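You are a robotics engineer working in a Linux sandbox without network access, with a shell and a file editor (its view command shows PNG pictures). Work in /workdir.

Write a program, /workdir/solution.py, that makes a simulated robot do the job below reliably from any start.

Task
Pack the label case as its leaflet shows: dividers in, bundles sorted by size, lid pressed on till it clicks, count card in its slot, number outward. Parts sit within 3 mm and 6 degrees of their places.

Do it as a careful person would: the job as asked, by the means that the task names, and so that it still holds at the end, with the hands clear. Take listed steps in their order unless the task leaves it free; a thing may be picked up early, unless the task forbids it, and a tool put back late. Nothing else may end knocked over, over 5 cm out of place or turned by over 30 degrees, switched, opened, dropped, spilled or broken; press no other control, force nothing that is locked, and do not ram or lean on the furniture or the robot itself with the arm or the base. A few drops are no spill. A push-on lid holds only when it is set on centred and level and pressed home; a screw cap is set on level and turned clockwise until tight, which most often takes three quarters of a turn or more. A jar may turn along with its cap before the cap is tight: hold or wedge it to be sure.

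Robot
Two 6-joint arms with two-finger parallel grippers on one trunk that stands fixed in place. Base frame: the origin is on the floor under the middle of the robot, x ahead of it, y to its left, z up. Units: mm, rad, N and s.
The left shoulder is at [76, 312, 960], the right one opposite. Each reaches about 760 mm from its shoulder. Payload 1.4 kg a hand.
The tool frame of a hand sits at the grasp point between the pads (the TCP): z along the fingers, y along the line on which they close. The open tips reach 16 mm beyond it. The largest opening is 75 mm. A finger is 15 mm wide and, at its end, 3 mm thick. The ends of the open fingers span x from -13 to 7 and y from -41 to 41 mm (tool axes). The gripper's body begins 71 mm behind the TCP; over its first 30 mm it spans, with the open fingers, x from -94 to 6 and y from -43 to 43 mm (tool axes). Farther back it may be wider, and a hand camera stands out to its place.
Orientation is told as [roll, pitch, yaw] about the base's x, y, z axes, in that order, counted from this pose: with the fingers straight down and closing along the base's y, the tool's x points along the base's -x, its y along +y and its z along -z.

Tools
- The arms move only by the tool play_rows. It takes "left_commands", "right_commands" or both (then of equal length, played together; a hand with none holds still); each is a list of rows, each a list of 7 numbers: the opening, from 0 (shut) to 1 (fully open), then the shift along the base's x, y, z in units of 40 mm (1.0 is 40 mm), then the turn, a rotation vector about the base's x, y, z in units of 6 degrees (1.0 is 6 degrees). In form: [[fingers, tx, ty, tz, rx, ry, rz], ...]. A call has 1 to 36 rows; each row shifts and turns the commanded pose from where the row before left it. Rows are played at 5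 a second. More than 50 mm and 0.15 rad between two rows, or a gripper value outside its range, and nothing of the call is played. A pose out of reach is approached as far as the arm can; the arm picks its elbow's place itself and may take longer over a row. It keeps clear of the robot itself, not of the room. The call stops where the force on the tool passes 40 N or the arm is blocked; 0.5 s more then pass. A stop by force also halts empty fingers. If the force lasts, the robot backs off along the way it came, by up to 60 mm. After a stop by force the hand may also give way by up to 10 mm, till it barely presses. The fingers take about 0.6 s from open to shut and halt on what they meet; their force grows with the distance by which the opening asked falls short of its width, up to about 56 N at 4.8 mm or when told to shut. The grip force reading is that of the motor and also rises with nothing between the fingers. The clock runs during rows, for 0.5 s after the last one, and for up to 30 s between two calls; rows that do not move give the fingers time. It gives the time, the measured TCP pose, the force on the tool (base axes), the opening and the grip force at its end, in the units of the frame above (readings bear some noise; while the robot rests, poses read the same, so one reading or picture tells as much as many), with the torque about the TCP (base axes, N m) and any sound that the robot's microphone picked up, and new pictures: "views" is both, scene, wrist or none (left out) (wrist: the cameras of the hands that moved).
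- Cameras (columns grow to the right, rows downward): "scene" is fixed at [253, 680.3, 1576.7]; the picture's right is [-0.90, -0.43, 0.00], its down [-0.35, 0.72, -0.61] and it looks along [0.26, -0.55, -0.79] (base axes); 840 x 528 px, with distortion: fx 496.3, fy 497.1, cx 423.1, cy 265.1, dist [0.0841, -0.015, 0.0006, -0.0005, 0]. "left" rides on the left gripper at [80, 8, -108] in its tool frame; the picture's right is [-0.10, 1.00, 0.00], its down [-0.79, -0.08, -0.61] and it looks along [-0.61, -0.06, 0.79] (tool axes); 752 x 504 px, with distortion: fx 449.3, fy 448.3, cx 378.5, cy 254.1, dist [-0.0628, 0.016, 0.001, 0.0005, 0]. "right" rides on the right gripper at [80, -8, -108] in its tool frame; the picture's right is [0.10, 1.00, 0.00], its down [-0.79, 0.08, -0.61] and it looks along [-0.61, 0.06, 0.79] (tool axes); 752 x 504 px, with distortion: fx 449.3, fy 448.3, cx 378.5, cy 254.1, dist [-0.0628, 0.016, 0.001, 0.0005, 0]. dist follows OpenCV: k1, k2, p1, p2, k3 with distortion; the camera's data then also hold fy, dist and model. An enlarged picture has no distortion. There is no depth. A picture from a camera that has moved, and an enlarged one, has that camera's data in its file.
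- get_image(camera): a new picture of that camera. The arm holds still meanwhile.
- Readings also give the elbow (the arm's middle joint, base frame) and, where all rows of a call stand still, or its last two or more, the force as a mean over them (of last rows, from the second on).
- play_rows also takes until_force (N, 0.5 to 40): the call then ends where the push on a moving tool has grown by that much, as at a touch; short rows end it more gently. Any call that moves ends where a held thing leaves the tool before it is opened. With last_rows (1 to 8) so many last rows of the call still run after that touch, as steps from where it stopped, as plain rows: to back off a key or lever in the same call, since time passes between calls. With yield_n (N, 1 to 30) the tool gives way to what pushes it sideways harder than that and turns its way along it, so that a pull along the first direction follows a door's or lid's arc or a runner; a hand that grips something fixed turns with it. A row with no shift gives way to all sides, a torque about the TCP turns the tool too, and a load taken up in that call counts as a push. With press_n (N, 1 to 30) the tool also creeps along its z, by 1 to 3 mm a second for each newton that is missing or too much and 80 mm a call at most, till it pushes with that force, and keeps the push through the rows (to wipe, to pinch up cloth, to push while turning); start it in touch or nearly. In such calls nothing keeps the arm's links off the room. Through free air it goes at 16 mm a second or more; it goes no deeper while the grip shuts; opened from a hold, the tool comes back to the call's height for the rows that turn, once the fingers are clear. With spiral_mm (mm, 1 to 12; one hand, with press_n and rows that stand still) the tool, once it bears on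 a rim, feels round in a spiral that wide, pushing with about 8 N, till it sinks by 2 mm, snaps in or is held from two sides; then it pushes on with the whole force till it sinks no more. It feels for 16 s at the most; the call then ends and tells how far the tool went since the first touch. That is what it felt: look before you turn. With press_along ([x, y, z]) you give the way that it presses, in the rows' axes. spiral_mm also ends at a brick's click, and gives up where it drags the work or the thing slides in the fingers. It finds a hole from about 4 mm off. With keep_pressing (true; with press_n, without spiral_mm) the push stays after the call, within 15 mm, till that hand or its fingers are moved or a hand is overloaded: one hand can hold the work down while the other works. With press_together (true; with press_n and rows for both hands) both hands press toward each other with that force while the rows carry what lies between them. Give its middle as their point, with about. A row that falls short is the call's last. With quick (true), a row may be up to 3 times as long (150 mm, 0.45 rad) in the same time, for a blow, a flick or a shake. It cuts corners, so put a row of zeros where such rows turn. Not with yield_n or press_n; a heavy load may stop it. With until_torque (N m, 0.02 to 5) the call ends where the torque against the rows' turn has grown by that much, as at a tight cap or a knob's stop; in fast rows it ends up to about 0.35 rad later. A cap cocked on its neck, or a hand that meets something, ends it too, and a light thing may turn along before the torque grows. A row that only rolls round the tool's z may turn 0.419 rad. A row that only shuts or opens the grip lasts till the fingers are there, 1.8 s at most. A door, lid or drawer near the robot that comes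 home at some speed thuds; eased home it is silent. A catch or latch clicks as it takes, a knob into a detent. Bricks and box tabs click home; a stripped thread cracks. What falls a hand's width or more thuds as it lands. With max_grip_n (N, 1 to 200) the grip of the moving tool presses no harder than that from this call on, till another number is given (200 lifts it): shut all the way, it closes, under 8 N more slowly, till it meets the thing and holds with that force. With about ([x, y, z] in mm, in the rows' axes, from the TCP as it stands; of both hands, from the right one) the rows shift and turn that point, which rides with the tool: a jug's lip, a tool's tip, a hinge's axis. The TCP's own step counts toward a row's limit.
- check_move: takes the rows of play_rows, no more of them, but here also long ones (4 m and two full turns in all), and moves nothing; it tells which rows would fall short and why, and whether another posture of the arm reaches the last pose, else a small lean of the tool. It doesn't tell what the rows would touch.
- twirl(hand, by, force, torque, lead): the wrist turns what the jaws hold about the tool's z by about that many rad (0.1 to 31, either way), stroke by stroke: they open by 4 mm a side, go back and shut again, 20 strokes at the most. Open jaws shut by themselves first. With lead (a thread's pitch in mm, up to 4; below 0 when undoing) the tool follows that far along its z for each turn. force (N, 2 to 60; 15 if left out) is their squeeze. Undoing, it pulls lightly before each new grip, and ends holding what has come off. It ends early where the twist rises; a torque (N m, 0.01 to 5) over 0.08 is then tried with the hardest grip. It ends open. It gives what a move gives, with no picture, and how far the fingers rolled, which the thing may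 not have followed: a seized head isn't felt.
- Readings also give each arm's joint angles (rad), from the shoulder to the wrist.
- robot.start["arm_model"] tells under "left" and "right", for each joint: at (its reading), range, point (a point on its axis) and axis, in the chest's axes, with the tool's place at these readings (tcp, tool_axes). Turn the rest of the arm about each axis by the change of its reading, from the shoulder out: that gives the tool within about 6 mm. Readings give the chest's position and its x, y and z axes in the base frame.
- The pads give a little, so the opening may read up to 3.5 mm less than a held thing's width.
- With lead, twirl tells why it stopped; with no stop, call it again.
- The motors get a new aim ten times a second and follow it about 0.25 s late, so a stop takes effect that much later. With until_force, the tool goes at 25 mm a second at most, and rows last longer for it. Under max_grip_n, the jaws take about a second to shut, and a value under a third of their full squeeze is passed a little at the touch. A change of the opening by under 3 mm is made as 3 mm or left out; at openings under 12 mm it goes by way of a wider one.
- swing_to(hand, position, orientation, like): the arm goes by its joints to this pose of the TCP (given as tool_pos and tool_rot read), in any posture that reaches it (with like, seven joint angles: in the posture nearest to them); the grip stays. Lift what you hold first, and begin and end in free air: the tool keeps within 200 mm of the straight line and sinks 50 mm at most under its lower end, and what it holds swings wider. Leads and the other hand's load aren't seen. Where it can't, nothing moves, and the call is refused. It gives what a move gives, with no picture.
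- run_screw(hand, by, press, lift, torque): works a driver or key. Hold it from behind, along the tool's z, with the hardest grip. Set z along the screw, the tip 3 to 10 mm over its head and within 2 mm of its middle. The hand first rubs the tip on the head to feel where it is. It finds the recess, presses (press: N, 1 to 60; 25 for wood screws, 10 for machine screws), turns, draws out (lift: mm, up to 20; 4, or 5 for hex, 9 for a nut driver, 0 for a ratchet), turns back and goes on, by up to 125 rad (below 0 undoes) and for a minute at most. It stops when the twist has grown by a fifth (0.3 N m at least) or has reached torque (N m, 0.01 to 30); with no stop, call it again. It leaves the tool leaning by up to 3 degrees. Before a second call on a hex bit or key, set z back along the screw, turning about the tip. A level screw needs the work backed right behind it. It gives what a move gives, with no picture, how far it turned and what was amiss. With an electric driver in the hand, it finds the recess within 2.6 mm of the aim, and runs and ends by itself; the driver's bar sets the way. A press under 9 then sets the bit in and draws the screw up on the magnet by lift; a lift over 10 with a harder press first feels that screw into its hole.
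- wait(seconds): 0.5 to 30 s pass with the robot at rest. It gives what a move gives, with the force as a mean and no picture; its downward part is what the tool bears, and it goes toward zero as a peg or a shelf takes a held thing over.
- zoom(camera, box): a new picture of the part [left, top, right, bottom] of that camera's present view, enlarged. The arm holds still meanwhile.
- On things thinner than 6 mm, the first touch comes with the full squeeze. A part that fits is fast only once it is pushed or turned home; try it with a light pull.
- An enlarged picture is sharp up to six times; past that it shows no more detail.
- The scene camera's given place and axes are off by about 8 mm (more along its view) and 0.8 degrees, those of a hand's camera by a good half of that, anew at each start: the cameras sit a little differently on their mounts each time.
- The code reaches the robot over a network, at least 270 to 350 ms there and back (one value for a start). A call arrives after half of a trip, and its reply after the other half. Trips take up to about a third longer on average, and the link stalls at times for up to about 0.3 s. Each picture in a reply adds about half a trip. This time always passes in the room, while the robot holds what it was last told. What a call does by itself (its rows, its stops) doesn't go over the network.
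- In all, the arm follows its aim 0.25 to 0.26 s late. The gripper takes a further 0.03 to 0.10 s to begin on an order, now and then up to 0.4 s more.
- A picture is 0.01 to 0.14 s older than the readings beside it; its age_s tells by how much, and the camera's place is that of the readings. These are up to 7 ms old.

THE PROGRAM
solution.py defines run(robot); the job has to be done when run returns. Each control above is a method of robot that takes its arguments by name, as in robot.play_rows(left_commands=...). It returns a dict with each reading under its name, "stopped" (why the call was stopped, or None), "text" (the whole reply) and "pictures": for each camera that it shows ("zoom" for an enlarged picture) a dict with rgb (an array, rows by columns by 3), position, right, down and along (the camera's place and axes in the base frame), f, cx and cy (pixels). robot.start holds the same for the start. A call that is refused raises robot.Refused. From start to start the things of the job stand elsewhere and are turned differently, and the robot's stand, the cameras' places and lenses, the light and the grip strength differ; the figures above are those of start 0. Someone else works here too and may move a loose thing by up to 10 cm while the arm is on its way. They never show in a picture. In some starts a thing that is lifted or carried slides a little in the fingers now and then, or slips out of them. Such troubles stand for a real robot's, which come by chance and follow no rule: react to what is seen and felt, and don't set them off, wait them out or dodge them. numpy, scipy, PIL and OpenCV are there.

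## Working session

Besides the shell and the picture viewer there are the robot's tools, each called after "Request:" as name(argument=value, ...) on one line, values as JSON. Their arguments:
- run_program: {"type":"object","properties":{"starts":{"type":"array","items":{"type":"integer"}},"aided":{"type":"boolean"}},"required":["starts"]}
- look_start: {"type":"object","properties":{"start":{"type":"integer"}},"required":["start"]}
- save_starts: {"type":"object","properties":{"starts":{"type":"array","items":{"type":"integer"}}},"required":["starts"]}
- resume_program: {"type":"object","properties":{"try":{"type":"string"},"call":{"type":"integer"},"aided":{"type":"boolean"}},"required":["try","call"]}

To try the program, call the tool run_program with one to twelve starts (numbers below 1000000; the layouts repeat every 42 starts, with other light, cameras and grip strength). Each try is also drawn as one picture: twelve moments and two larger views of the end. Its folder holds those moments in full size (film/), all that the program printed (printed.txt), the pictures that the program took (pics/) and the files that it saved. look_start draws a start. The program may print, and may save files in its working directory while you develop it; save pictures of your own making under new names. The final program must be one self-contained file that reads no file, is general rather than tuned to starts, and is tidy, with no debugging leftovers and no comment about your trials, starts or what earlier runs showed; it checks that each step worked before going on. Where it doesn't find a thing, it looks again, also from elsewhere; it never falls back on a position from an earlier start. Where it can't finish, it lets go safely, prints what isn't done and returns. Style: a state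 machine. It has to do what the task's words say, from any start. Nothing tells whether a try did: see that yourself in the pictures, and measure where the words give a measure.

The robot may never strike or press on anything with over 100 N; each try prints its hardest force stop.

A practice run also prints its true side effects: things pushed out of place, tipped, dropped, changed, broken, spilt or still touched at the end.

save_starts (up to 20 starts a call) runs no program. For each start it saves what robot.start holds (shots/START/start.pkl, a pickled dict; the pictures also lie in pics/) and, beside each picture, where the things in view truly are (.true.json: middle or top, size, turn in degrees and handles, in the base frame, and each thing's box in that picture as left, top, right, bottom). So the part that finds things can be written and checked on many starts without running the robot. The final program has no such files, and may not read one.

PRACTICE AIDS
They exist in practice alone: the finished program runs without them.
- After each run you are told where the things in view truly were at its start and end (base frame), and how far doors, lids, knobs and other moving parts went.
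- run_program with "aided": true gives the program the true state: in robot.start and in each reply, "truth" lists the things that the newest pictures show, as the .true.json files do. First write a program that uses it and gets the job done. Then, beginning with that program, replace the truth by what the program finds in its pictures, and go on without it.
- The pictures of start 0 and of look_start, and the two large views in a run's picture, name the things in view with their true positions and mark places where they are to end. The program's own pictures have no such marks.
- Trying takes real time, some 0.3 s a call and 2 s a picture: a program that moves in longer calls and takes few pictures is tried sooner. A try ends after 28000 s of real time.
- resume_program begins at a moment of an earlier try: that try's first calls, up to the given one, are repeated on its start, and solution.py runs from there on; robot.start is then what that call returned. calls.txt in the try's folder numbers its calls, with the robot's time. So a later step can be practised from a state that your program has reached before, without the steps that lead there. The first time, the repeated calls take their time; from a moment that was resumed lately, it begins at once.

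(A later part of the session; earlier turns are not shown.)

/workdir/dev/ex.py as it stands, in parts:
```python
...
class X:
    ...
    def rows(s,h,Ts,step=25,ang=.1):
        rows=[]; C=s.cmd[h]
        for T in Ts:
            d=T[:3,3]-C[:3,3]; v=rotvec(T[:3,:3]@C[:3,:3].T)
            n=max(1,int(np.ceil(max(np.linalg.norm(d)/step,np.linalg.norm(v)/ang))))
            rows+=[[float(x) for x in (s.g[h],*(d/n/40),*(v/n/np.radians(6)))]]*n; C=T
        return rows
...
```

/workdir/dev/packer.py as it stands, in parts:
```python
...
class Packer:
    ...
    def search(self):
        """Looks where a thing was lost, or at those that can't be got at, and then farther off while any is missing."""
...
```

```bash
cd /workdir && cat dev/src/70_packer.py
```

```text
# ------------------------------------------------------------------------------ state machine

SURVEY_SPOTS = dict(left=[(-15, 190), (-110, 290), (-240, 250), (-235, 70)],
                    right=[(-40, -130), (-90, -280), (-240, -265), (-235, -80)])
GRIP_FORCE = dict.fromkeys(SIZES, 35) | dict(divider=200, card=200, lid=200, case=200)
LIGHT_GRIP, PRESS_FORCE = 9, 26
PECKS = [(0, 0, 0), (-1.5, 0, 0), (1.5, 0, 0), (0, -1.2, 0), (0, 1.2, 0), (-3, 0, 0), (3, 0, 0)]
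# From this height above its place, a thing is past all that it could land on.
HOME_FROM = dict.fromkeys(SIZES, 9.0) | dict(divider=7.5, card=5.0, lid=4.0)
OVERVIEW = 0.25 * X - Z
TRIES_PER_STEP, LID_STEP = 14, len(STEPS) - 2


class Unfinished(Exception):
    """The job can't be carried on."""


class Slipped(Exception):
    """What the hand held has left it."""


class Blocked(Exception):
    """The arm was stopped on its way, or the case is not where it should be."""


class Packer:
    """Each state is a method that returns the next state."""

    def __init__(self, robot):
        self.robot, self.place = robot, Workplace()
        self.arms = [Arm(robot, "left"), Arm(robot, "right")]
        self.arm = self.step = self.plan = self.lost = self.taken_from = None
        self.packed, self.tries, self.pecks = [None] * len(STEPS), [0] * len(STEPS), 0
        self.unsurveyed = [(arm, spot) for arm in self.arms[::-1] for spot in SURVEY_SPOTS[arm.side]]
        self.index, self.chores = None, []
        self.parked, self.shunned = set(), []

    def run(self):
        state = self.locate
        try:
            while state:
                try:
                    state = state()
                except Slipped:
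                    state = self.recover
                except Blocked:
                    state = self.retry if self.place.held else self.back_away
        except (Unfinished, self.robot.Refused) as trouble:
            print("Stopped:", trouble)
        self.finish()

    # States.

    def locate(self):
        """Finds the station roughly; if no camera shows it, the hands move apart and the cameras look again."""
        pictures = self.robot.start["pictures"]
        for _ in range(3):
            for view in [View(pictures["scene"])] + [arm.view_of(pictures[arm.side]) for arm in self.arms]:
                view.pose = pose(-BOARD_HEIGHT * Z) @ view.pose
                found = find_case(view, "station")
                if found:
                    for arm in self.arms:
                        arm.stand = inverse(pose(BOARD_HEIGHT * Z) @ found[0]) @ arm.foot
                    self.place.robot.pose = self.arms[0].robot_frame
                    return self.survey
            for arm in self.arms:
                arm.move(pose((25, 60 * arm.outward, 0)) @ arm.tool)
            pictures = {name: self.robot.get_image(camera=name)["pictures"][name] for name in pictures}
        raise Unfinished("the case is not to be seen")

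    def survey(self):
        arm, spot = self.unsurveyed.pop(0)
        self.take_stock(spot, [arm])
        return self.choose

    def choose(self):
        """Plans the next move towards the first step that isn't done, after any chore that comes before it."""
        index = (self.packed + [None]).index(None)
        if self.unsurveyed:
            return self.survey
        if self.place.unread():
            return self.identify
        if index != self.index:
            self.index = index
            self.chores = self.slides() * (not 0 < index <= LID_STEP) + [self.inspect] * (index in (LID_STEP, len(STEPS)))
        if self.chores:
            return self.chores.pop(0)
        if index == len(STEPS):
            return None
        self.step, self.tries[index] = STEPS[index], self.tries[index] + 1
        if self.tries[index] > TRIES_PER_STEP:
            raise Unfinished(f"too many tries at the {self.step.kind}")
        loose = self.loose(self.step.kind)
        loose = [t for t in loose if self.place.in_case(t)] or loose
        for relays, limit in ((0, FAIR_COST), (12, 3 * FAIR_COST), (36, np.inf)):
            plans = [self.planner(t).transfer(t, self.step, relays) for t in loose]
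            self.plan = min(plans, key=lambda plan: plan.cost, default=None)
            if self.plan and self.plan.cost < limit:
                return self.approach
        self.chores = self.slides()
        return self.search

    def make_way(self):
        lid = next(iter(self.loose("lid")), None)
        planner = self.planner(lid)
        return self.undertake(planner.lid_aside(lid)) if lid and planner.stretch(self.place.case.pose) > 25 else self.choose

    def fetch_case(self):
        planner = self.planner(self.place.case)
        return self.undertake(planner.case_nearer()) if planner.stretch(self.place.case.pose) > 5 else self.choose

    def present_slot(self):
        place, card = self.place, next(iter(self.loose("card")), None)
        if not card or self.planner(card).transfer(card, STEPS[-1], 0).cost < 3.5:
            return self.choose
        return self.undertake(self.planner(place.case, card, *self.packed).case_for_card(self.packed[-2], card))

    def return_case(self):
        away = difference(self.place.case.pose, pose())
        if length(away[:3]) < 35 and length(away[3:]) < 0.25:
            return self.choose
        return self.undertake(self.planner(self.place.case, *self.packed).case_home(self.packed[-2]))

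    def search(self):
        """Looks where a thing was lost, or at those that can't be got at, and then farther off while any is missing."""
        kind, spots = self.lost or (self.step.kind, [t.middle[:2] for t in self.loose(self.step.kind)] + [self.step.goal[:2, 3]])
        self.lost, sight = None, OVERVIEW + 0.4 * Y * (sum(self.tries) % 3 - 1)
        for spot in spots:
            self.take_stock(spot, self.arms, sight, kind)
        for spot in sorted(sum(SURVEY_SPOTS.values(), []), key=lambda other: length(other - spots[0])):
            if self.place.lacks(kind):
                self.take_stock(spot, self.arms, sight, kind)
        return self.choose

    def identify(self):
        """A bundle that lies on its side is looked at aslant, to tell its size and which way to roll it."""
        place, thing = self.place, self.place.unread()[0]
        for sight in (thing.pose[:3, 2] - Z, -thing.pose[:3, 2] - Z):
            if not thing.print_seen and self.face(thing.middle, self.arms, sight, 230):
                view = self.observe()
                if thing.kind == UNKNOWN:
                    place.things.remove(thing)
                    place.add_patches(view)
                    if place.taken(thing.pose) or place.find_again(view, thing) is False:
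                        break
                    place.things.append(thing)
                place.find_again(view, thing)
        thing.print_seen = True
        return self.choose

    def approach(self):
        plan, thing, place = self.plan, self.plan.thing, self.place
        planned = thing.pose
        self.travel(plan.arm, backed_off(planned @ plan.approach, 30), plan.width + 2 * plan.gap)
        view = self.observe()
        if thing is not place.case and not thing.packed and place.find_again(view, thing) is False:
            return self.miss(thing, thing.middle)
        change = difference(thing.pose, planned)
        unchanged = length(change[:3]) < 6 and length(change[3:]) < 0.15 and not place.add_patches(view)
        return self.grasp if unchanged else self.choose

    def grasp(self):
        plan, thing, arm, place = self.plan, self.plan.thing, self.arm, self.place
        by_edges, skew = thing.kind in PLATES and plan.width > 10, length(difference(plan.grip, plan.approach)[3:])
        askew, wedged = skew > 0.15, skew > 0.25 and thing.kind in PLATES
        tool = backed_off(thing.pose @ plan.approach, 3 * wedged)
        if not (self.reach(backed_off(tool, 22), 2.5) and self.reach(tool, 1.5, until_force=15)):
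            self.shunned.append(tool)
            return self.back_away
        arm.set_fingers(0, max_grip_n=LIGHT_GRIP if by_edges or askew else GRIP_FORCE[thing.kind])
        if not max(plan.width - 4, 0.5) < arm.width < plan.width + 2.5 + 2 * askew:
            arm.set_fingers(max(arm.width, plan.width) + 2 * plan.gap)
            self.shunned.append(tool)
            return self.back_away
        if plan.deed == "slide":
            return self.slide
        off = difference(inverse(arm.tool) @ thing.pose, inverse(plan.approach)) * (1, 0, 1, 0, 1, 0)
        place.held, place.as_gripped, self.taken_from = thing, nudged(inverse(plan.grip), off), thing.pose
        place.in_hand, self.pecks = place.as_gripped, 0
        arm.move(backed_off(arm.tool, 18), pace=4 if askew else 6)
        if wedged:
            arm.move(pose(20 * Z) @ arm.tool, pace=4)
            self.doubt_board()
        if askew and not by_edges:
            arm.set_fingers(0, max_grip_n=GRIP_FORCE[thing.kind])
        return self.carry

    def slide(self):
        arm, thing, place = self.arm, self.plan.thing, self.place
        start = arm.tool
        self.reach(self.plan.target @ inverse(thing.pose) @ start, 2.5)
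        change = levelled(arm.tool @ inverse(start))
        self.let_go()
        self.doubt_board()
        if thing is place.case or thing.packed:
            place.move_case(change @ place.case.pose, start[:3, 3])
        else:
            thing.pose = change @ thing.pose
        self.take_stock(thing.middle[:2], [arm])
        return self.choose

    def carry(self):
        place, plan = self.place, self.plan
        self.check_held()
        if plan.deed != "put back" and self.arm.falls_short(self.aim(15 * Z)):
            return self.put_back
        self.travel(self.arm, self.aim(32 * Z))
        view = self.observe()
        if plan.deed == "pack":
            return self.insert
        crowded = plan.deed == "relay" and any(length(t.middle - plan.target[:3, 3]) < 60 for t in place.add_patches(view))
        return self.put_back if crowded else self.set_down

    def set_down(self):
        if self.place.held.kind not in PLATES:
            self.steer(6 * Z, 4.0)
            self.lower(0 * Z)
        elif not (self.steer(16 * Z, 0.8) and self.lower(2 * Z) < 3):
            return self.retry
        return self.release

    def insert(self):
        kind, lean = self.step.kind, (self.plan.target @ self.plan.grip)[:3, 2] * (1, 1, 0)
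        peck = self.step.goal[:3, :3] @ PECKS[self.pecks % len(PECKS)] - lean
        if kind in SIZES:
            aside = np.sign(np.diff(BUNDLE_Y[kind])[0]) * 2.0 * Y
            stages = [(30 * Z + aside, 1.3), (21 * Z + aside, 3.0), (17 * Z + peck, 0.9)]
        else:
            stages = dict(divider=[(17 * Z + peck, 0.9)], card=[(15 * Z + peck, 0.8)], lid=[(28 * Z, 2.0), (15 * Z + peck, 1.0)])[kind]
        for offset, tolerance in stages:
            self.steer(offset, tolerance)
        height = self.release_height()
        if height + self.lower(height * Z + peck) > max(height + 1.5, HOME_FROM[kind]):
            return self.retry
        return self.press if kind == "lid" else self.release

    def retry(self):
        self.pecks += 1
        if self.pecks > len(PECKS) and self.plan.deed == "put back":
            return self.release
        self.arm.move(pose(15 * Z) @ self.arm.tool, pace=6)
        if self.pecks > len(PECKS):
            return self.put_back
        if self.plan.deed == "pack" and not self.place.case_seen and self.face(self.place.case.middle, [self.arm]):
            self.observe()
        return self.carry

    def put_back(self):
        self.shunned.append(self.aim(0 * Z))
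        self.plan, self.pecks = self.plan._replace(deed="put back", target=self.taken_from), 0
        return self.carry

    def press(self):
        self.arm.play(np.zeros((15, 6)), press_n=PRESS_FORCE, press_along=[0, 0, -1])
        clicked = "snap" in self.arm.reply.get("heard", "")
        self.arm.play(np.zeros((12, 6)), press_n=1, press_along=[0, 0, -1])
        self.arm.command = self.arm.reading
        return self.release if clicked else self.retry

    def release(self):
        thing = self.place.held
        self.let_go()
        if self.plan.deed == "pack":
            thing.pose = self.place.case.pose @ self.step.goal
        else:
            thing.pose = settled(thing, thing.pose, self.place.level_under(thing))
        return self.verify

    def verify(self):
        thing, step = self.plan.thing, self.step if self.plan.deed == "pack" else None
        if self.examine(thing, step, None if thing.kind in PLATES else self.observe()) is False:
            return self.miss(thing, thing.middle)
        if step and self.seated(thing, step):
            thing.packed, self.packed[self.index] = True, thing
            thing.pose = thing.pose if thing.kind in SIZES else self.place.case.pose @ step.goal
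        return self.choose

    def inspect(self):
        """Looks over all that is packed and uncovered; what has come out of place is to be done again."""
        if self.face(self.place.case.middle, self.arms):
            view, covered = self.observe(), LID_STEP if self.packed[LID_STEP] else 0
            for index, thing in list(enumerate(self.packed))[covered:]:
                if thing and (self.examine(thing, STEPS[index], view) is False or not self.seated(thing, STEPS[index])):
                    thing.packed, self.packed[index] = False, None
        return self.choose

    def back_away(self):
        spot = self.arm.tool[:2, 3]
        self.arm.move(backed_off(self.arm.tool, 30), pace=8)
        self.unsurveyed.append((self.arm, spot))
        return self.choose

    def recover(self):
        thing, self.place.held = self.place.held, None
        self.arm.move(backed_off(self.arm.tool, 30), pace=8)
        return self.miss(thing, self.arm.tool[:3, 3])

    def finish(self):
        if self.place.held:
            self.arm.move(pose(-self.arm.tool[2, 3] * Z) @ self.arm.tool, pace=5, until_force=12)
            self.let_go()
        for arm in self.arms * bool(self.arm):
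            self.park(arm)
        left = [step.kind for step, thing in zip(STEPS, self.packed) if thing is None]
        print("Not done: " + ", ".join(left) if left else "The case is packed.")

    # Actions that the states share.

    def planner(self, *without):
        return Planner(self.place, self.arms, (self.place.held, *without), self.shunned)

    def loose(self, kind):
        return [t for t in self.place.things if t.kind == kind and not t.packed]

    def slides(self):
        """The chores that get the case to where the step needs it, each a few times over in case it is interrupted."""
        chores = ([self.make_way, self.fetch_case], [self.present_slot], [self.return_case])[max(self.index - LID_STEP, 0)]
        return [chore for chore in chores for _ in range(3)]

    def undertake(self, plan):
        self.plan, change = plan, difference(plan.target, plan.thing.pose)
        worthwhile = length(change[:3]) > 12 or length(change[3:]) > 0.1
        return self.approach if worthwhile and np.isfinite(plan.cost) else self.choose

    def miss(self, thing, near):
        self.place.things.remove(thing)
        self.lost = thing.kind, [near[:2]]
        return self.search

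    def doubt_board(self):
        for arm in self.arms:
            arm.doubt_stand()

    def observe(self):
        self.check_held()
        return self.place.observe(self.arm)

    def check_held(self):
        if self.place.held and self.arm.width < max(self.plan.width - 5, 0.4):
            raise Slipped

    def park(self, arm):
        if arm not in self.parked:
            aside = arm.robot_frame @ pose((290, 520 * arm.outward, 960)) @ FINGERS_DOWN
            arm.opening = WIDE_OPEN
            arm.move(*self.planner().path(arm, aside), pace=48)
            self.parked.add(arm)

    def travel(self, arm, tool, opening=WIDE_OPEN):
        for other in self.arms:
            if other is not arm:
                self.park(other)
        self.arm, arm.opening = arm, 0 if self.place.held else min(opening, WIDE_OPEN)
        self.parked.discard(arm)
        if not arm.move(*self.planner().path(arm, tool), pace=32 if self.place.held else 48):
            self.check_held()
            raise Blocked

    def face(self, spot, arms, sight=OVERVIEW, distance=290):
        """Takes a hand camera to where it shows a spot; whether there is such a place."""
        found = self.planner().viewpoint(arms, spot, sight, distance)
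        if found:
            self.travel(*found)
        return bool(found)

    def take_stock(self, spot, arms, sight=OVERVIEW, sought=None):
        if self.face((*spot, 10), arms, sight):
            self.place.take_stock(self.observe(), sought)

    def examine(self, thing, step, view):
        """Finds a thing again in a view, and from closer ones until it shows, seated if a step is given."""
        found = view and self.place.find_again(view, thing)
        across = thing.pose[:3, 1] * np.sign(thing.pose[:3, 1] @ (X - self.arm.outward * Y))
        for sight in (across - Z, X - Z, OVERVIEW):
            if found and (not step or self.seated(thing, step)):
                break
            if self.face(thing.middle, [self.arm], sight, 210):
                found = self.place.find_again(self.observe(), thing)
        return found

    def reach(self, tool, tolerance, **options):
        """Moves the tool to a pose, by its readings; whether it got there."""
        for _ in range(4):
            if length(difference(tool, self.arm.tool)[:3]) < tolerance:
                return True
            if not self.arm.move(tool, pace=6, **options):
                return False
        return length(difference(tool, self.arm.tool)[:3]) < 2 * tolerance

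    def let_go(self):
        self.arm.set_fingers(max(self.plan.width + 5, 13))
        self.place.held = None
        self.arm.move(backed_off(self.arm.tool, 15), pace=6)
        self.arm.move(backed_off(self.arm.tool, 35), pace=18)

    def target(self):
        return self.place.case.pose @ self.plan.target if self.plan.deed == "pack" else self.plan.target

    def aim(self, offset):
        """The tool pose that has the held thing at its target plus an offset."""
        return pose(self.place.case.pose[:3, :3] @ offset) @ self.target() @ inverse(self.place.in_hand)

    def steer(self, offset, tolerance):
        """Brings the held thing to its target plus an offset, by sight; whether it got there."""
        held = self.place.held
        corners = CORNERS[CORNERS[:, 2] < 0] * held.half
        for _ in range(5):
            astray = length((self.aim(offset) - self.arm.tool)[:2, 3]) > 20
            if astray or self.arm.falls_short(self.aim(15 * Z)) or self.plan.deed == "pack" and not self.place.case_seen:
                raise Blocked
            self.arm.move(self.aim(offset), pace=4)
            self.observe()
            miss = apply(held.pose, corners) - apply(self.aim(offset) @ self.place.in_hand, corners)
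            if np.abs(miss[:, :2]).max() < tolerance and abs(miss[:, 2].mean()) < 2.5:
                return True
        return False

    def lower(self, offset):
        """Lowers the held thing in short steps towards its target plus an offset; returns how far above that it stops."""
        arm, goal = self.arm, self.aim(offset)
        for _ in range(12):
            above, lag = arm.tool[2, 3] - goal[2, 3], arm.lag[2]
            if above < 0.7 or lag > 4:
                break
            arm.move(pose((above - lag - np.clip(above, 1, 3)) * Z) @ goal, touching=True)
            self.check_held()
        self.observe()
        return above

    def release_height(self):
        """The least height above its place at which the fingers can open without touching anything."""
        heights = np.linspace(0, RELEASE_HEIGHT[self.step.kind], 12)[2:]
        tools = pose(heights[:, None] * Z) @ self.aim(0 * Z)
        room = self.planner().relief.room(tools, hand_points(max(self.plan.width + 5, 13)))
        return min(heights[room >= 2], default=heights[-1])

    def seated(self, thing, step):
        misses = difference(thing.pose, self.place.case.pose @ step.goal @ thing.twins())
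        play = (4.8, 4.8, 3.2) if thing.kind in PLATES else 3.2
        return length(misses[0, :3] / play) < 1 and length(misses[:, 3:]).min() < 0.11


def run(robot):
    Packer(robot).run()
```

```bash
cd /workdir && cat dev/wrap.py dev/ed.py dev/live.sh dev/sh.sh dev/ev.sh dev/seg.sh dev/rp.py; cat solution.py
```

```text
"""Development wrapper: logs states, calls and snapshots."""
from dbg import *
import contextlib,traceback,warnings
warnings.filterwarnings('ignore','Gimbal')
KIND={'divider':'divider','count card':'card','case lid':'lid','l label bundle':'red','spare label bundle':'purple','label case':'case',**{k+' label bundle':k for k in SIZES}}
class Proxy:
    def __init__(s,r): s.r=r; s.start=r.start; s.Refused=r.Refused; s.n=0; s.pics={'left':0,'right':0,'scene':0,'zoom':0}; s.truth=None; s.last=None
    def __getattr__(s,name):
        if name.startswith('__') or name=='r': raise AttributeError(name)
        def f(**kw):
            o=getattr(s.r,name)(**kw); s.n+=1
            for c in o.get('pictures',{}): s.pics[c]+=1; s.last=(c,s.pics[c],{k:v for k,v in o['pictures'][c].items() if k!='rgb'}); s.truth=o.get('truth')
            if name=='play_rows':
                h='left' if 'left_commands' in kw else 'right'; rows=np.array(kw[h+'_commands'])
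                extra={k:v for k,v in o.items() if not k.startswith(('left','right','chest')) and k not in('text','stopped','clock','truth','pictures')}
                print(f"   #{s.n} t{o['clock']} {h[0]} n{len(rows)} g{rows[0,0]*75:.0f} d",rows[:,1:4].sum(0)*40,'w',o[h+'_grip_width'],o[h+'_grasp_force'],'F',o[h+'_force'],{k:v for k,v in kw.items() if 'comm' not in k} or '',('STOP '+o['stopped']) if o['stopped'] else '',('EXTRA '+str(extra)) if extra else '')
            return o
        return f
def rv(T): return np.degrees(Rotation.from_matrix(T[:3,:3]).as_euler('xyz'))
def snap(place,arm):
    a=copy.copy(arm); a.robot=None; a.reply=None; return pickle.dumps((place,a))
def run_logged(robot,main=None):
    px=Proxy(robot); log=[]; W=None
    if 'truth' in robot.start:
        c=[t for t in robot.start['truth'] if t['name']=='green work board']
        if c: W=np.array(c[0]['centre'])+[92.6,0,0]
        c=[t for t in robot.start['truth'] if t['name']=='count card']
        if c: W=np.array(c[0]['centre'])+[87.6,-245,-20]
    P=Packer(px); obs=Workplace.observe; t0=time.time()
    def observe(self,arm):
        b=snap(self,arm); v=obs(self,arm); log.append(dict(state=b,pic=px.last,truth=px.truth,W=W,call=px.n,st=cur[0]))
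        line=f'  L{len(log)-1} #{px.n} tool {arm.tool[:3,3]} lag {arm.lag[2]:.1f} case {self.case.middle[:2]} {rv(self.case.pose)[2]:.2f} '+' '.join(notes); notes.clear()
        if self.held and P.plan: d=difference(self.held.pose,P.target()); e=difference(self.in_hand,inverse(P.plan.grip)); line+=f' off {d[:3]} {np.degrees(d[3:])} slide {e[:3]} {np.degrees(e[4]):.1f}'+err(self.held)
        print(line); return v
    def err(t):
        if W is None or not px.truth: return ''
        c=[t.middle-(np.array(u['centre'])-W-(12*Z if t.kind=='lid' else 0)) for u in px.truth if KIND.get(u['name'])==t.kind]
        return f' ERR {min(c,key=length).round(1)}' if c else ''
    notes=[]; cur=['']; fc=packer.fit_camera; ft=packer.fit_thing; fa=Workplace.find_again; ts=Workplace.take_stock; lastfit=[None]
    def fit_camera_(v,l,*a): f=fc(v,l,*a); notes.append(f'{l.kind[0]}{f.share:.2f}/{f.count}'); return f
    fr=Workplace.fit_resting
    def fr_(*a): f=lastfit[0]=fr(*a); return f
    Workplace.fit_resting=fr_
    def fit_thing_(v,k,*a):
        f=ft(v,k,*a)
        if sys._getframe(2).f_code.co_name=='find_held': notes.append(f'h{f.share:.2f}/{f.count}')
        return f
    def find_again_(self,v,t):
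        p=t.pose; r=fa(self,v,t); d=difference(t.pose,p)
        if sys._getframe(1).f_code.co_name!='take_stock' or r is False: print(f'  again {t.kind} {r} {lastfit[0].share:.2f}/{lastfit[0].count} at',t.middle,rv(t.pose).round(),'moved',d[:3],np.degrees(d[3:]).round(1),err(t))
        return r
    def take_stock_(self,v,*a):
        old=list(self.things); t=time.process_time(); ts(self,v,*a)
        for t_ in self.things:
            if t_ not in old: print('  new',t_.kind,t_.middle,rv(t_.pose).round(),t_.print_seen,err(t_))
    packer.fit_camera=fit_camera_; packer.fit_thing=fit_thing_; Workplace.observe=observe; Workplace.find_again=find_again_; Workplace.take_stock=take_stock_
    def wrap(name):
        f=getattr(P,name)
        def g():
            cur[0]=name; print(f'== {name} #{px.n} real {time.time()-t0:.0f} cpu {time.process_time():.0f}',flush=True); r=f()
            if r and r.__name__=='approach':
                p=P.plan; print(f'PLAN step {P.packed.index(None) if None in P.packed else -1} {p.thing.kind} at',p.thing.middle.round(),p.arm.side,'w',p.width,'gap',p.gap,p.deed,'cost %.2f'%p.cost,'grip',rv(p.grip@FINGERS_DOWN).round(),'skew %.0f'%np.degrees(length(difference(p.grip,p.approach)[3:])),'target',p.target[:3,3].round(),rv(p.target).round())
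            return r
        g.__name__=name; setattr(P,name,g)
    import inspect,re
    src=inspect.getsource(Packer); 
    for n in re.findall(r'def (\w+)\(self\)',src[src.index('# States.'):src.index('# Actions')]): wrap(n)
    with open('out.txt','w') as f, contextlib.redirect_stdout(f):
        try: (main or Packer.run)(P)
        except Exception: traceback.print_exc(file=f)
    pickle.dump(log,open('log.pkl','wb')); print(open('out.txt').read().splitlines()[-1][:200],P.tries)
def sub(f,*pairs):
    import glob
    p=glob.glob(f'/workdir/dev/src/{f}*')[0] if '.' not in f else f'/workdir/dev/{f}'; s=open(p).read()
    for a,b in zip(pairs[::2],pairs[1::2]):
        if isinstance(a,tuple):
            assert s.count(a[0])==1,(a[0],s.count(a[0])); i=s.index(a[0]); j=s.index(a[1],i+1) if a[1] else len(s); s=s[:i]+b+s[j:]
        else:
            assert s.count(a)==1,(a,s.count(a)); s=s.replace(a,b)
    open(p,'w').write(s)
#!/bin/sh
# builds, and freezes a copy for the next batch
sh /workdir/dev/build.sh; mkdir -p /workdir/dev/live; cp /workdir/dev/packer.py /workdir/dev/wrap.py /workdir/dev/live/
cat > /workdir/solution.py <<'F'
import sys,os,importlib.util
os.environ.setdefault('OMP_NUM_THREADS','1'); os.environ.setdefault('OPENBLAS_NUM_THREADS','1'); sys.path.insert(0,'/workdir/dev')
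for n in('packer','wrap'):
    s=importlib.util.spec_from_file_location(n,f'/workdir/dev/live/{n}.py'); m=sys.modules[n]=importlib.util.module_from_spec(s); s.loader.exec_module(m)
def run(robot): m.run_logged(robot)
F
#!/bin/sh
# compact view of a run log
grep -v '^   #' /workdir/runs/$1/out.txt | grep -v '^== \(carry\|grasp\|approach\|choose\|verify\|insert\|release\)' | sed -E 's/tool \[[^]]*\] //; s/ +/ /g; s/\[ /[/g; s/([0-9]\.[0-9])[0-9]([] ])/\1\2/g' | cut -c1-170
#!/bin/sh
# unusual events of a run
awk '/^  L[0-9]/{l=$1} /^== (retry|search|recover|back_away|finish|inspect|tamp|put_back)|False [01]\.|again .* None|STOP|heard|Stopped|Error|again .* True .*moved/{print l,$0} /^PLAN/{if($3==s)print l,$0; s=$3}' /workdir/runs/$1/out.txt | grep -v 'again .* True' | sed -E 's/ +/ /g; s/\[ /[/g; s/([0-9])\.[0-9]*([] ,])/\1\2/g; s/real [0-9]+ cpu [0-9]+//; s/moved.*ERR/ERR/; s/ target.*//; s/stopped in row//; s/F \[[^]]*\]//' | cut -c1-${2:-125} | uniq -f1
#!/bin/sh
# part of a run log between two looks
sed -n "/^  L$2 /,/^  L$3 /p" /workdir/runs/$1/out.txt | sed -E 's/ +/ /g; s/\[ /[/g; s/ \]/]/g; s/([0-9]\.[0-9])[0-9]([] ])/\1\2/g; s/ real .*//; s/ t[0-9.]+ / /' | cut -c1-${4:-190}
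"""Replays logged looks."""
from wrap import *
def load(run):
    d=glob.glob(f'/workdir/runs/{run}')[0]; L=pickle.load(open(d+'/log.pkl','rb'))
    for e in L: e['dir']=d
    return L
def picture(e):
    c,k,meta=e['pic']; f=sorted(glob.glob(e['dir']+f'/pics/*_{c}.png'),key=lambda f:int(os.path.basename(f).split('_')[0]))[k-(c=='zoom')]
    return dict(meta,rgb=cv2.imread(f)[...,::-1])
class Fake:
    def __init__(s,e): s.e=e
    def get_image(s,camera): return dict(pictures={camera:picture(s.e)})
def refresh(w):
    for k,v in Workplace().__dict__.items(): w.__dict__.setdefault(k,v)
    for t in w.others():
        keep={k:v for k,v in t.__dict__.items() if k in('print_seen','packed','covariance')}; t.__init__(t.kind,t.pose); t.__dict__.update(keep)
    for k,v in Workplace().__dict__.items(): w.__dict__.setdefault(k,v)
def replay(e):
    w,a=state(e); v=w.observe(a); return w,a,v
def state(e):
    w,a=pickle.loads(e['state']); a.robot=Fake(e); refresh(w); a.__dict__.setdefault('located',bool(a.sightings)); a.__dict__.setdefault('prior',(np.zeros(24),np.diag(ERROR_SPREAD**-2))); return w,a
def crop(v,things,centre,half,scale,lines=True):
    im=draw(v,things if lines else [],scale); u=(np.array(centre)*scale).astype(int); h=np.array(half)*scale
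    u=np.clip(u,h,np.array(im.shape[1::-1])-h).astype(int); h=h.astype(int); return im[u[1]-h[1]:u[1]+h[1],u[0]-h[0]:u[0]+h[0]]
def true_of(e,kind,near):
    c=[np.array(u['centre'])-e['W']-(12*Z if kind=='lid' else 0) for u in e['truth'] if KIND.get(u['name'])==kind]
    return min(c,key=lambda p:length(p-near)) if c else None
if __name__=='__main__':
    run,mode,*idx=sys.argv[1:]; L=load(run); ims=[]
    if os.path.exists('/workdir/pics/m1.png'): os.remove('/workdir/pics/m1.png')
    for i in map(int,idx):
        w,a,v=replay(L[i])
        if mode=='f': ims.append(draw(v,w.others(),.85))
        if mode=='r': ims.append(draw(v,[],.85))
        if mode=='c':
            u=v.project(apply(a.tool,[0,0,22])); ims+=[crop(v,w.others(),u,(80,105),2,l) for l in(False,True)]
    mont(ims,2 if mode in 'fr' else 4,'/workdir/pics/m1.png')
import sys,os,importlib.util
os.environ.setdefault('OMP_NUM_THREADS','1'); os.environ.setdefault('OPENBLAS_NUM_THREADS','1'); sys.path.insert(0,'/workdir/dev')
for n in('packer','wrap'):
    s=importlib.util.spec_from_file_location(n,f'/workdir/dev/live/{n}.py'); m=sys.modules[n]=importlib.util.module_from_spec(s); s.loader.exec_module(m)
def run(robot): m.run_logged(robot)
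```

```bash
cd /workdir/dev && cat sl2.py; timeout 500 python sl2.py 021 023 2>&1 | cut -c1-200 | tail -50; cat l3.py
```

```text
import re,glob,numpy as np,sys
np.set_printoptions(precision=1,suppress=True)
for f in sorted(sum([glob.glob(f'/workdir/runs/{p}_start*/out.txt') for p in sys.argv[1:]],[])):
    prev=None;n=0
    for l in open(f):
        if l.startswith('PLAN'): kind=l.split()[3]; prev=np.zeros(4); skew=re.search(r'skew (\d+)',l); skew=skew and skew[1]
        if 'held thing left' in l: print(f[14:-8],kind,'SLIPPED')
        m=re.search(r'^  (L\d+) .* (h\S+ h\S+) off .* slide \[(.*?)\] (\S+) ERR \[(.*?)\]',l)
        if m:
            s=np.r_[np.fromstring(m[3],sep=' '),float(m[4])]; d=s-prev; e=np.fromstring(m[5],sep=' ')
            if (np.linalg.norm(d[:3])>3 or abs(d[3])>3) and not(kind=='divider' and not prev.any() and abs(d[3])<1) and n<3: print(f[14:-8],m[1],kind,'skew',skew,m[2],d,'ERR',e); n+=1
            prev=s
021_start102 L20 divider skew 0 h0.44/50 h0.88/56 [5.8 0.  2.3 1. ] ERR [-0.4 -0.2 -0.9]
021_start102 L50 xl skew 0 h0.80/126 h0.94/122 [-1.2 -0.   2.8 -2.6] ERR [ 0.4 -0.2 -0.4]
021_start102 L60 xxl skew 0 h0.66/127 h0.95/129 [-1.2  0.   4.3 -4.1] ERR [-0.3  0.6 -0.1]
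021_start102 xxxl SLIPPED
021_start108 L117 xxxl skew 0 h0.70/111 h0.94/102 [ 0.2  0.2  2.9 -3.4] ERR [0.1 0.3 0.4]
021_start108 xxxl SLIPPED
021_start108 L138 lid skew 0 h0.45/155 h0.59/226 [-2.2 -0.   5.5 -0.7] ERR [ 4.9  0.7 -4.1]
021_start108 L144 lid skew 0 h0.40/231 h0.62/222 [ 5.3  0.5 -6.2  5.9] ERR [-2.1 -0.2  1.3]
021_start110 L121 lid skew 0 h0.47/219 h0.55/215 [0.5 0.2 0.6 4.5] ERR [-1.6  1.   1.9]
021_start111 L164 lid skew 0 h0.52/206 h0.65/224 [ 2.9  0.  -2.8  4. ] ERR [-2.3 -0.1  3.1]
021_start111 L170 lid skew 0 h0.50/182 h0.56/158 [-3.1 -0.2  1.8 -4.3] ERR [ 1.1 -0.9  0.6]
021_start111 L173 lid skew 0 h0.67/242 h0.72/228 [-2.   0.1  3.4 -1.8] ERR [ 3.2  0.  -3.4]
021_start125 L22 xl skew 0 h0.77/135 h0.98/133 [-1.4  0.1  2.8 -0.2] ERR [ 1.2 -0.4 -0.9]
021_start47 L168 xl skew 0 h0.63/107 h0.76/72 [ 1.5 -0.   1.4  5.2] ERR [ 9.2 -0.5 -1.4]
021_start47 L216 xl skew 0 h0.70/127 h0.95/129 [-1.6 -0.1  1.9 -4.8] ERR [ 8.8 -4.2 -1.2]
021_start47 L245 xl skew 0 h0.63/111 h0.77/95 [ 3.2 -0.1  1.1  6.6] ERR [ 9.  -3.3 -2.5]
021_start54 L33 divider skew 0 h0.38/64 h0.92/48 [-1.5  0.2  3.   7.1] ERR [ 7.2 -2.9 -0.6]
021_start54 L54 xl skew 0 h0.58/135 h0.89/139 [ 1.1 -0.2  1.2 -7.5] ERR [14.5 -6.3 -0.6]
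021_start54 L64 xl skew 0 h0.75/138 h0.93/137 [-0.9 -0.1 -0.5 -4.3] ERR [12.5 -2.  -0.7]
021_start59 L28 xl skew 0 h0.36/129 h0.85/128 [-0.6  0.1 -7.2 -2.4] ERR [ 0.3 -0.5 -1.3]
021_start59 L30 xl skew 0 h0.40/128 h0.54/129 [-0.7 -0.2 -1.4 -9. ] ERR [ 6.2 -3.4  4.4]
021_start59 L31 xl skew 0 h0.55/129 h0.61/104 [  1.4   0.   -0.9 -13.7] ERR [ 4.6 -1.8  9.2]
021_start74 L31 xl skew 0 h0.84/129 h0.91/128 [-2.1 -0.   2.8 -0.7] ERR [ 3.5 -1.5 -0.2]
023_start113 L103 xxxl skew 0 h0.34/123 h0.70/120 [-0.7 -0.   6.2  1.6] ERR [ 0.9 -0.7 -0.5]
023_start113 L104 xxxl skew 0 h0.67/121 h0.73/118 [  1.3   0.1  -0.1 -12.3] ERR [-0.3  0.5 -0.3]
023_start113 L121 xxxl skew 0 h0.74/130 h0.83/129 [ 0.1  0.1 -2.7 -7. ] ERR [-0.2  0.6 -1. ]
023_start131 L326 lid skew 0 h0.37/172 h0.59/209 [-0.7  0.2 -1.4  3.2] ERR [ 1.5 -1.4 -0.4]
023_start131 L334 lid skew 0 h0.35/249 h0.59/224 [ 2.1 -0.1 -3.6  0. ] ERR [-2.3  0.2  1.1]
023_start131 L370 lid skew 0 h0.48/202 h0.53/212 [ 0.9  0.  -6.4 -1.5] ERR [-7.4 -0.3  5.3]
023_start133 L139 lid skew 0 h0.38/235 h0.57/223 [ 2.6 -0.1 -2.1  3.7] ERR [-1.5 -0.4  1.2]
023_start138 L104 xxl skew 0 h0.46/127 h0.82/122 [-3.6  0.1  0.3  0. ] ERR [ 3.6 -2.4 -0.8]
023_start138 L159 lid skew 0 h0.38/186 h0.56/176 [ 2.  -0.2 -2.4 -1.6] ERR [ 0.4 -1.8  2.2]
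023_start138 L162 lid skew 0 h0.53/175 h0.62/169 [ 4.1 -0.3 -9.1  9. ] ERR [-8.2 -0.8  6.9]
023_start138 lid SLIPPED
023_start143 L131 lid skew 0 h0.28/211 h0.62/206 [ 2.3  0.3 -1.2  3.4] ERR [-1.1  0.6  1.6]
023_start147 L63 xxl skew 0 h0.23/133 h0.97/116 [-9.1 -0.1 -2.4  0.3] ERR [ 0.5 -2.   0.1]
023_start151 L143 lid skew 0 h0.38/211 h0.60/237 [ 1.2 -0.2 -8.2  2.1] ERR [-5.4 -0.7  5.5]
023_start151 L144 lid skew 0 h0.31/131 h0.51/127 [ 3.  -0.3 -5.4  0.9] ERR [-10.4  -1.5   7.8]
023_start151 L157 lid skew 0 h0.37/248 h0.74/155 [-4.1 -0.2  9.3  5.2] ERR [ 4.5 -3.5  2.1]
023_start47 L125 lid skew 0 h0.48/219 h0.55/214 [ 1.8 -0.1 -4.2  3.5] ERR [-3.   0.2  2.1]
023_start47 L127 lid skew 0 h0.43/213 h0.56/202 [ 1.7  0.1 -7.9 -1.1] ERR [-8.6 -1.   5.8]
023_start47 L130 lid skew 0 h0.39/200 h0.55/201 [ 2.8  0.  -0.5  8. ] ERR [-9.1  1.1  3.7]
023_start63 L26 xl skew 0 h0.87/133 h0.98/132 [-3.1 -0.   1.  -0.8] ERR [ 1.3 -0.9 -0.9]
023_start63 L105 xxl skew 0 h0.81/124 h0.94/125 [-3.2 -0.   1.4 -1. ] ERR [ 1.3 -2.6 -1.1]
023_start86 L44 xl skew 0 h0.79/130 h0.86/127 [-2.3  0.1  2.6 -0.5] ERR [ 1.2 -0.3 -0. ]
023_start86 L55 xl skew 0 h0.50/111 h0.72/109 [ 0.6 -0.  -4.1  0.2] ERR [ 0.5 -0.1  0.2]
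023_start86 L144 lid skew 0 h0.32/231 h0.59/217 [ 3.   0.5 -3.8 -0.8] ERR [-1.8  0.8  1.9]
from rp import *
out=[]
for d in sorted(sum([glob.glob(f'/workdir/runs/{p}') for p in sys.argv[1:]],[])):
    L=load(os.path.basename(d)); g0=None; line=os.path.basename(d)[:3]+'_'+os.path.basename(d)[9:]; n=0
    for i,e in enumerate(L):
        w,a=state(e)
        if w.held and w.held.kind=='lid':
            if g0 is None:
                g0=w.as_gripped
                w1,a1,v1=replay(L[i-1]); lid=[t for t in w1.things if t.kind=='lid'][0]; f=w1.fit_resting(v1,'lid',lid.pose,w1.others(lid)); t=true_of(L[i-1],'lid',lid.middle)
                line+=f' rest {f.share:.2f} {(f.pose[:3,3]-t).round(1)} |'
            w.as_gripped=w.in_hand=g0; w.find_held=lambda *a:None; v=w.observe(a); tool=a.tool
            firm,slid=(fit_thing(v,'lid',tool@g0,w.others(w.held),spread(s,an,tool),r) for s,an,r in((0.3,(0.007,0.003,0.007),6),((3,0.3,3),(0.01,0.1,0.01),25)))
            dd=difference(slid.pose,firm.pose); line+=f' {firm.share:.2f}>{slid.share:.2f}({dd[0]:.0f},{dd[2]:.0f},{np.degrees(dd[4]):.0f})'; n+=1
            if n>3: break
    print(line)
```

```bash
cd /workdir/dev && cat l4.py; python l4.py 023_start133 023_start143 2>&1 | tail -5
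```

```text
from rp import *
ims=[]
for r in sys.argv[1:]:
    L=load(r)
    for i,e in enumerate(L):
        w,a=state(e)
        if w.held and w.held.kind=='lid':
            g0=w.as_gripped; w.find_held=lambda *a:None; v=w.observe(a); tool=a.tool
            for s,an,r in((0.3,(0.007,0.003,0.007),6),((3,0.3,3),(0.01,0.1,0.01),25)):
                f=fit_thing(v,'lid',tool@g0,w.others(w.held),spread(s,an,tool),r); w.held.pose=f.pose
                im=draw(v,[],1.6); p=edge_probes(v,w.held,w.others(w.held)); o,sc=edge_matches(v,p,3); h,b=hue_and_brightness(p.contrast); strong=np.hypot(2.5*length(h),b)>.15
                for px,s_,st in zip(p.pixels,(sc*(abs(o)<1.2)).max(1),strong): cv2.circle(im,tuple(((px+.5)*1.6).astype(int)),1,(255,255,0) if s_>.2 else (0,0,255) if st else (0,200,255),-1)
                ims.append(im[:440,:780])
            break
mont(ims,2,'/workdir/pics/m1.png')
```

View /workdir/pics/m1.png

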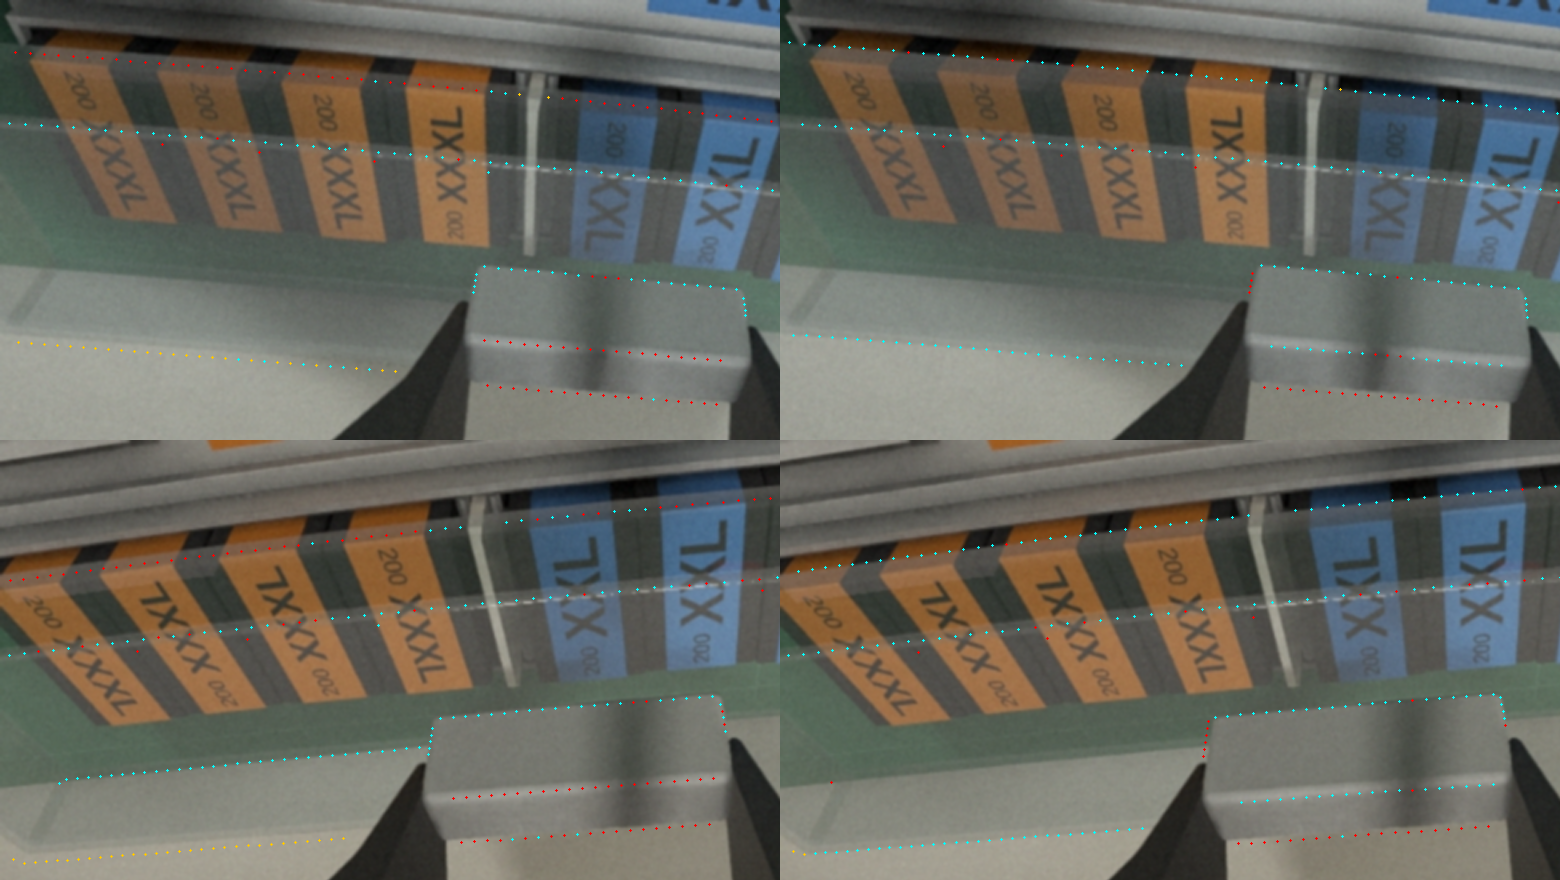

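```bash
cd /workdir/dev && cat > lg.py <<'E'
import re,glob,sys,collections,numpy as np
H=collections.defaultdict(list)
for f in sorted(sum([glob.glob(f'/workdir/runs/{p}_start*/out.txt') for p in sys.argv[1:]],[])):
    st='';rows=[]
    for l in open(f):
        if l.startswith('PLAN'): kind=l.split()[3]
        if l.startswith('== '):
            if st=='insert':
                for r in rows[:-1]:
                    H[kind].append(r[1])
                    if r[1]==0 and r[3] or r[1]>2.6: print(f[14:-8],kind,r[0],r[1],r[2])
            st=l.split()[1]; rows=[]
        m=re.search(r'^  (L\d+) .* lag (\S+) .* off \[(.*?)\]',l)
        if m: rows.append((m[1],float(m[2]),m[3],0))
for k,v in H.items(): v=np.array(v); print(k,len(v),np.percentile(v,[0,5,50,95,100]),(v==0).sum())
E
python lg.py 021 023 | tail -40; sh seg.sh 023_start131 20 27 170 | head -70
```

```text
021_start54 card L250 2.9 -2.48 -0.68 20.1 
021_start54 card L254 2.8 -2.28 -0.69 20.39
023_start131 lid L368 3.7  2.41 -0.71 20.95
023_start131 lid L384 3.2  1.09 -0.24 20.53
023_start131 lid L430 3.5  2.46 -4.62 20.78
023_start131 lid L474 6.0  1.69 -3.76 14.87
023_start131 lid L481 3.9  5.27 -0.25 33.17
023_start138 lid L201 3.0  1.4  -4.31 21.16
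023_start86 card L171 3.0  1.27  0.44 19.3 
divider 154 [-2.5   -1.67   0.25   1.535  2.5  ] 5
xl 224 [-2.2   -1.4    0.     1.185  1.8  ] 9
xxl 358 [-2.8 -1.6  0.1  1.2  2.5] 15
xxxl 545 [-2.5 -1.3  0.1  1.3  2.6] 25
lid 364 [-4.4   -1.685  0.1    1.8    6.   ] 11
card 126 [-2.9  -1.4   0.35  2.1   3.  ] 4
 L20 #75 tool [-48.7 241.4 54.5] lag -0.8 case [-30.6 19.9] 0.4 b0.01/225 c0.35/165 b0.84/238 c0.90/204 h0.73/62 h0.72/61 off [-10.0 -3.4 22.1] [-0.0 1.7 -0.0] slide [0.1
== set_down #75
 #76 l n3 g0 d [6.6 2.2 -7.3] w 45.9 5.9 F [-2.3, -0.2, -0.2] 
 L21 #77 tool [-41.5 245.3 58.9] lag 1.4 case [-39.9 19.6] 0.3 b0.19/174 c0.30/200 b0.58/151 c0.89/157 h0.64/61 h0.64/61 off [-1.4 0.2 27.0] [-0.2 -2.4 -0.3] slide [-0. 0
 #78 l n3 g0 d [1.0 -0.1 -9.4] w 45.9 6.0 F [-4.0, 0.3, 0.6] 
 L22 #79 tool [-29.3 246.1 49.8] lag 1.3 case [-35.2 21.6] -0.0 b0.57/161 c0.96/153 h0.60/62 h0.67/61 off [9.5 1.2 17.3] [0.0 0.6 -0.2] slide [0.3 0.0 -0.5] 0.1 ERR [-1.5
 #80 l n3 g0 d [-9.0 -1.1 -0.5] w 45.9 5.9 F [4.9, 0.8, -1.3] 
 L23 #81 tool [-38.9 245.6 45.9] lag -1.3 case [-31.6 20.1] 0.2 b0.96/195 c0.90/179 h0.60/45 h0.60/45 off [-0.0 0.7 13.5] [0.0 0.5 -0.1] slide [0.2 0.0 -0.5] 0.1 ERR [-1.
 #82 l n1 g0 d [-0.8 -0.5 0.9] w 45.9 5.6 F [2.5, 0.2, -0.8] 
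 L24 #83 tool [-39.3 245.5 47.1] lag -0.8 case [-31.4 20.4] 0.3 b0.95/193 c0.91/178 h0.66/47 h0.57/46 off [-0.2 0.5 14.7] [0.0 0.4 -0.1] slide [0.2 -0. -0.4] 0.1 ERR [-0.
 #84 l n1 g0 d [-0.1 -0.9 -3.1] w 45.9 6.0 F [3.1, 0.3, 0.1] 
 #85 l n1 g0 d [-0.0 0. -3.1] w 45.9 6.6 F [0.0, -0.1, -0.2] 
 #86 l n1 g0 d [-0.0 0. -3.0] w 45.9 6.2 F [-7.0, -0.5, 3.3] 
 #87 l n1 g0 d [-0.0 0. -3.0] w 45.9 6.0 F [-1.4, -0.3, 3.6] 
 L25 #88 tool [-36.0 245.0 41.5] lag 4.4 case [-31.5 20.6] 0.4 b0.96/208 c0.91/201 h0.17/36 h0.53/34 off [3.1 0.0 8.9] [0.2 -0.8 -0.2] slide [0.6 0.0 -0.3] 0.1 ERR [1.2 0
== retry #88
 #89 l n4 g0 d [2.8 0.6 19.2] w 45.9 6.7 F [-0.2, -0.4, -1.6] 
== carry #89
 #90 l n4 g0 d [-3.0 -0.1 8.8] w 45.9 6.4 F [-0.2, 1.1, -1.3] 
 L26 #91 tool [-39.0 244.6 62.7] lag -0.4 case [-30.4 19.6] 0.4 b0.63/229 c0.88/172 h0.48/61 h0.48/62 off [-0.1 -0.3 30.2] [0.0 -0.1 -0.2] slide [0.6 0. -0.5] 0.1 ERR [0.
== set_down #91
 #92 l n4 g0 d [0.1 -0. -14.6] w 45.9 5.8 F [0.5, 0.9, -1.0] 
 L27 #93 tool [-38.9 244.6 51.3] lag 1.7 case [-31.2 19.9] 0.3 b0.98/134 c0.89/178 h0.50/60 h0.72/61 off [0.1 -0.3 19.3] [0.1 -0.2 -0.3] slide [0.1 -0.0 -0.8] 0.1 ERR [0.
```

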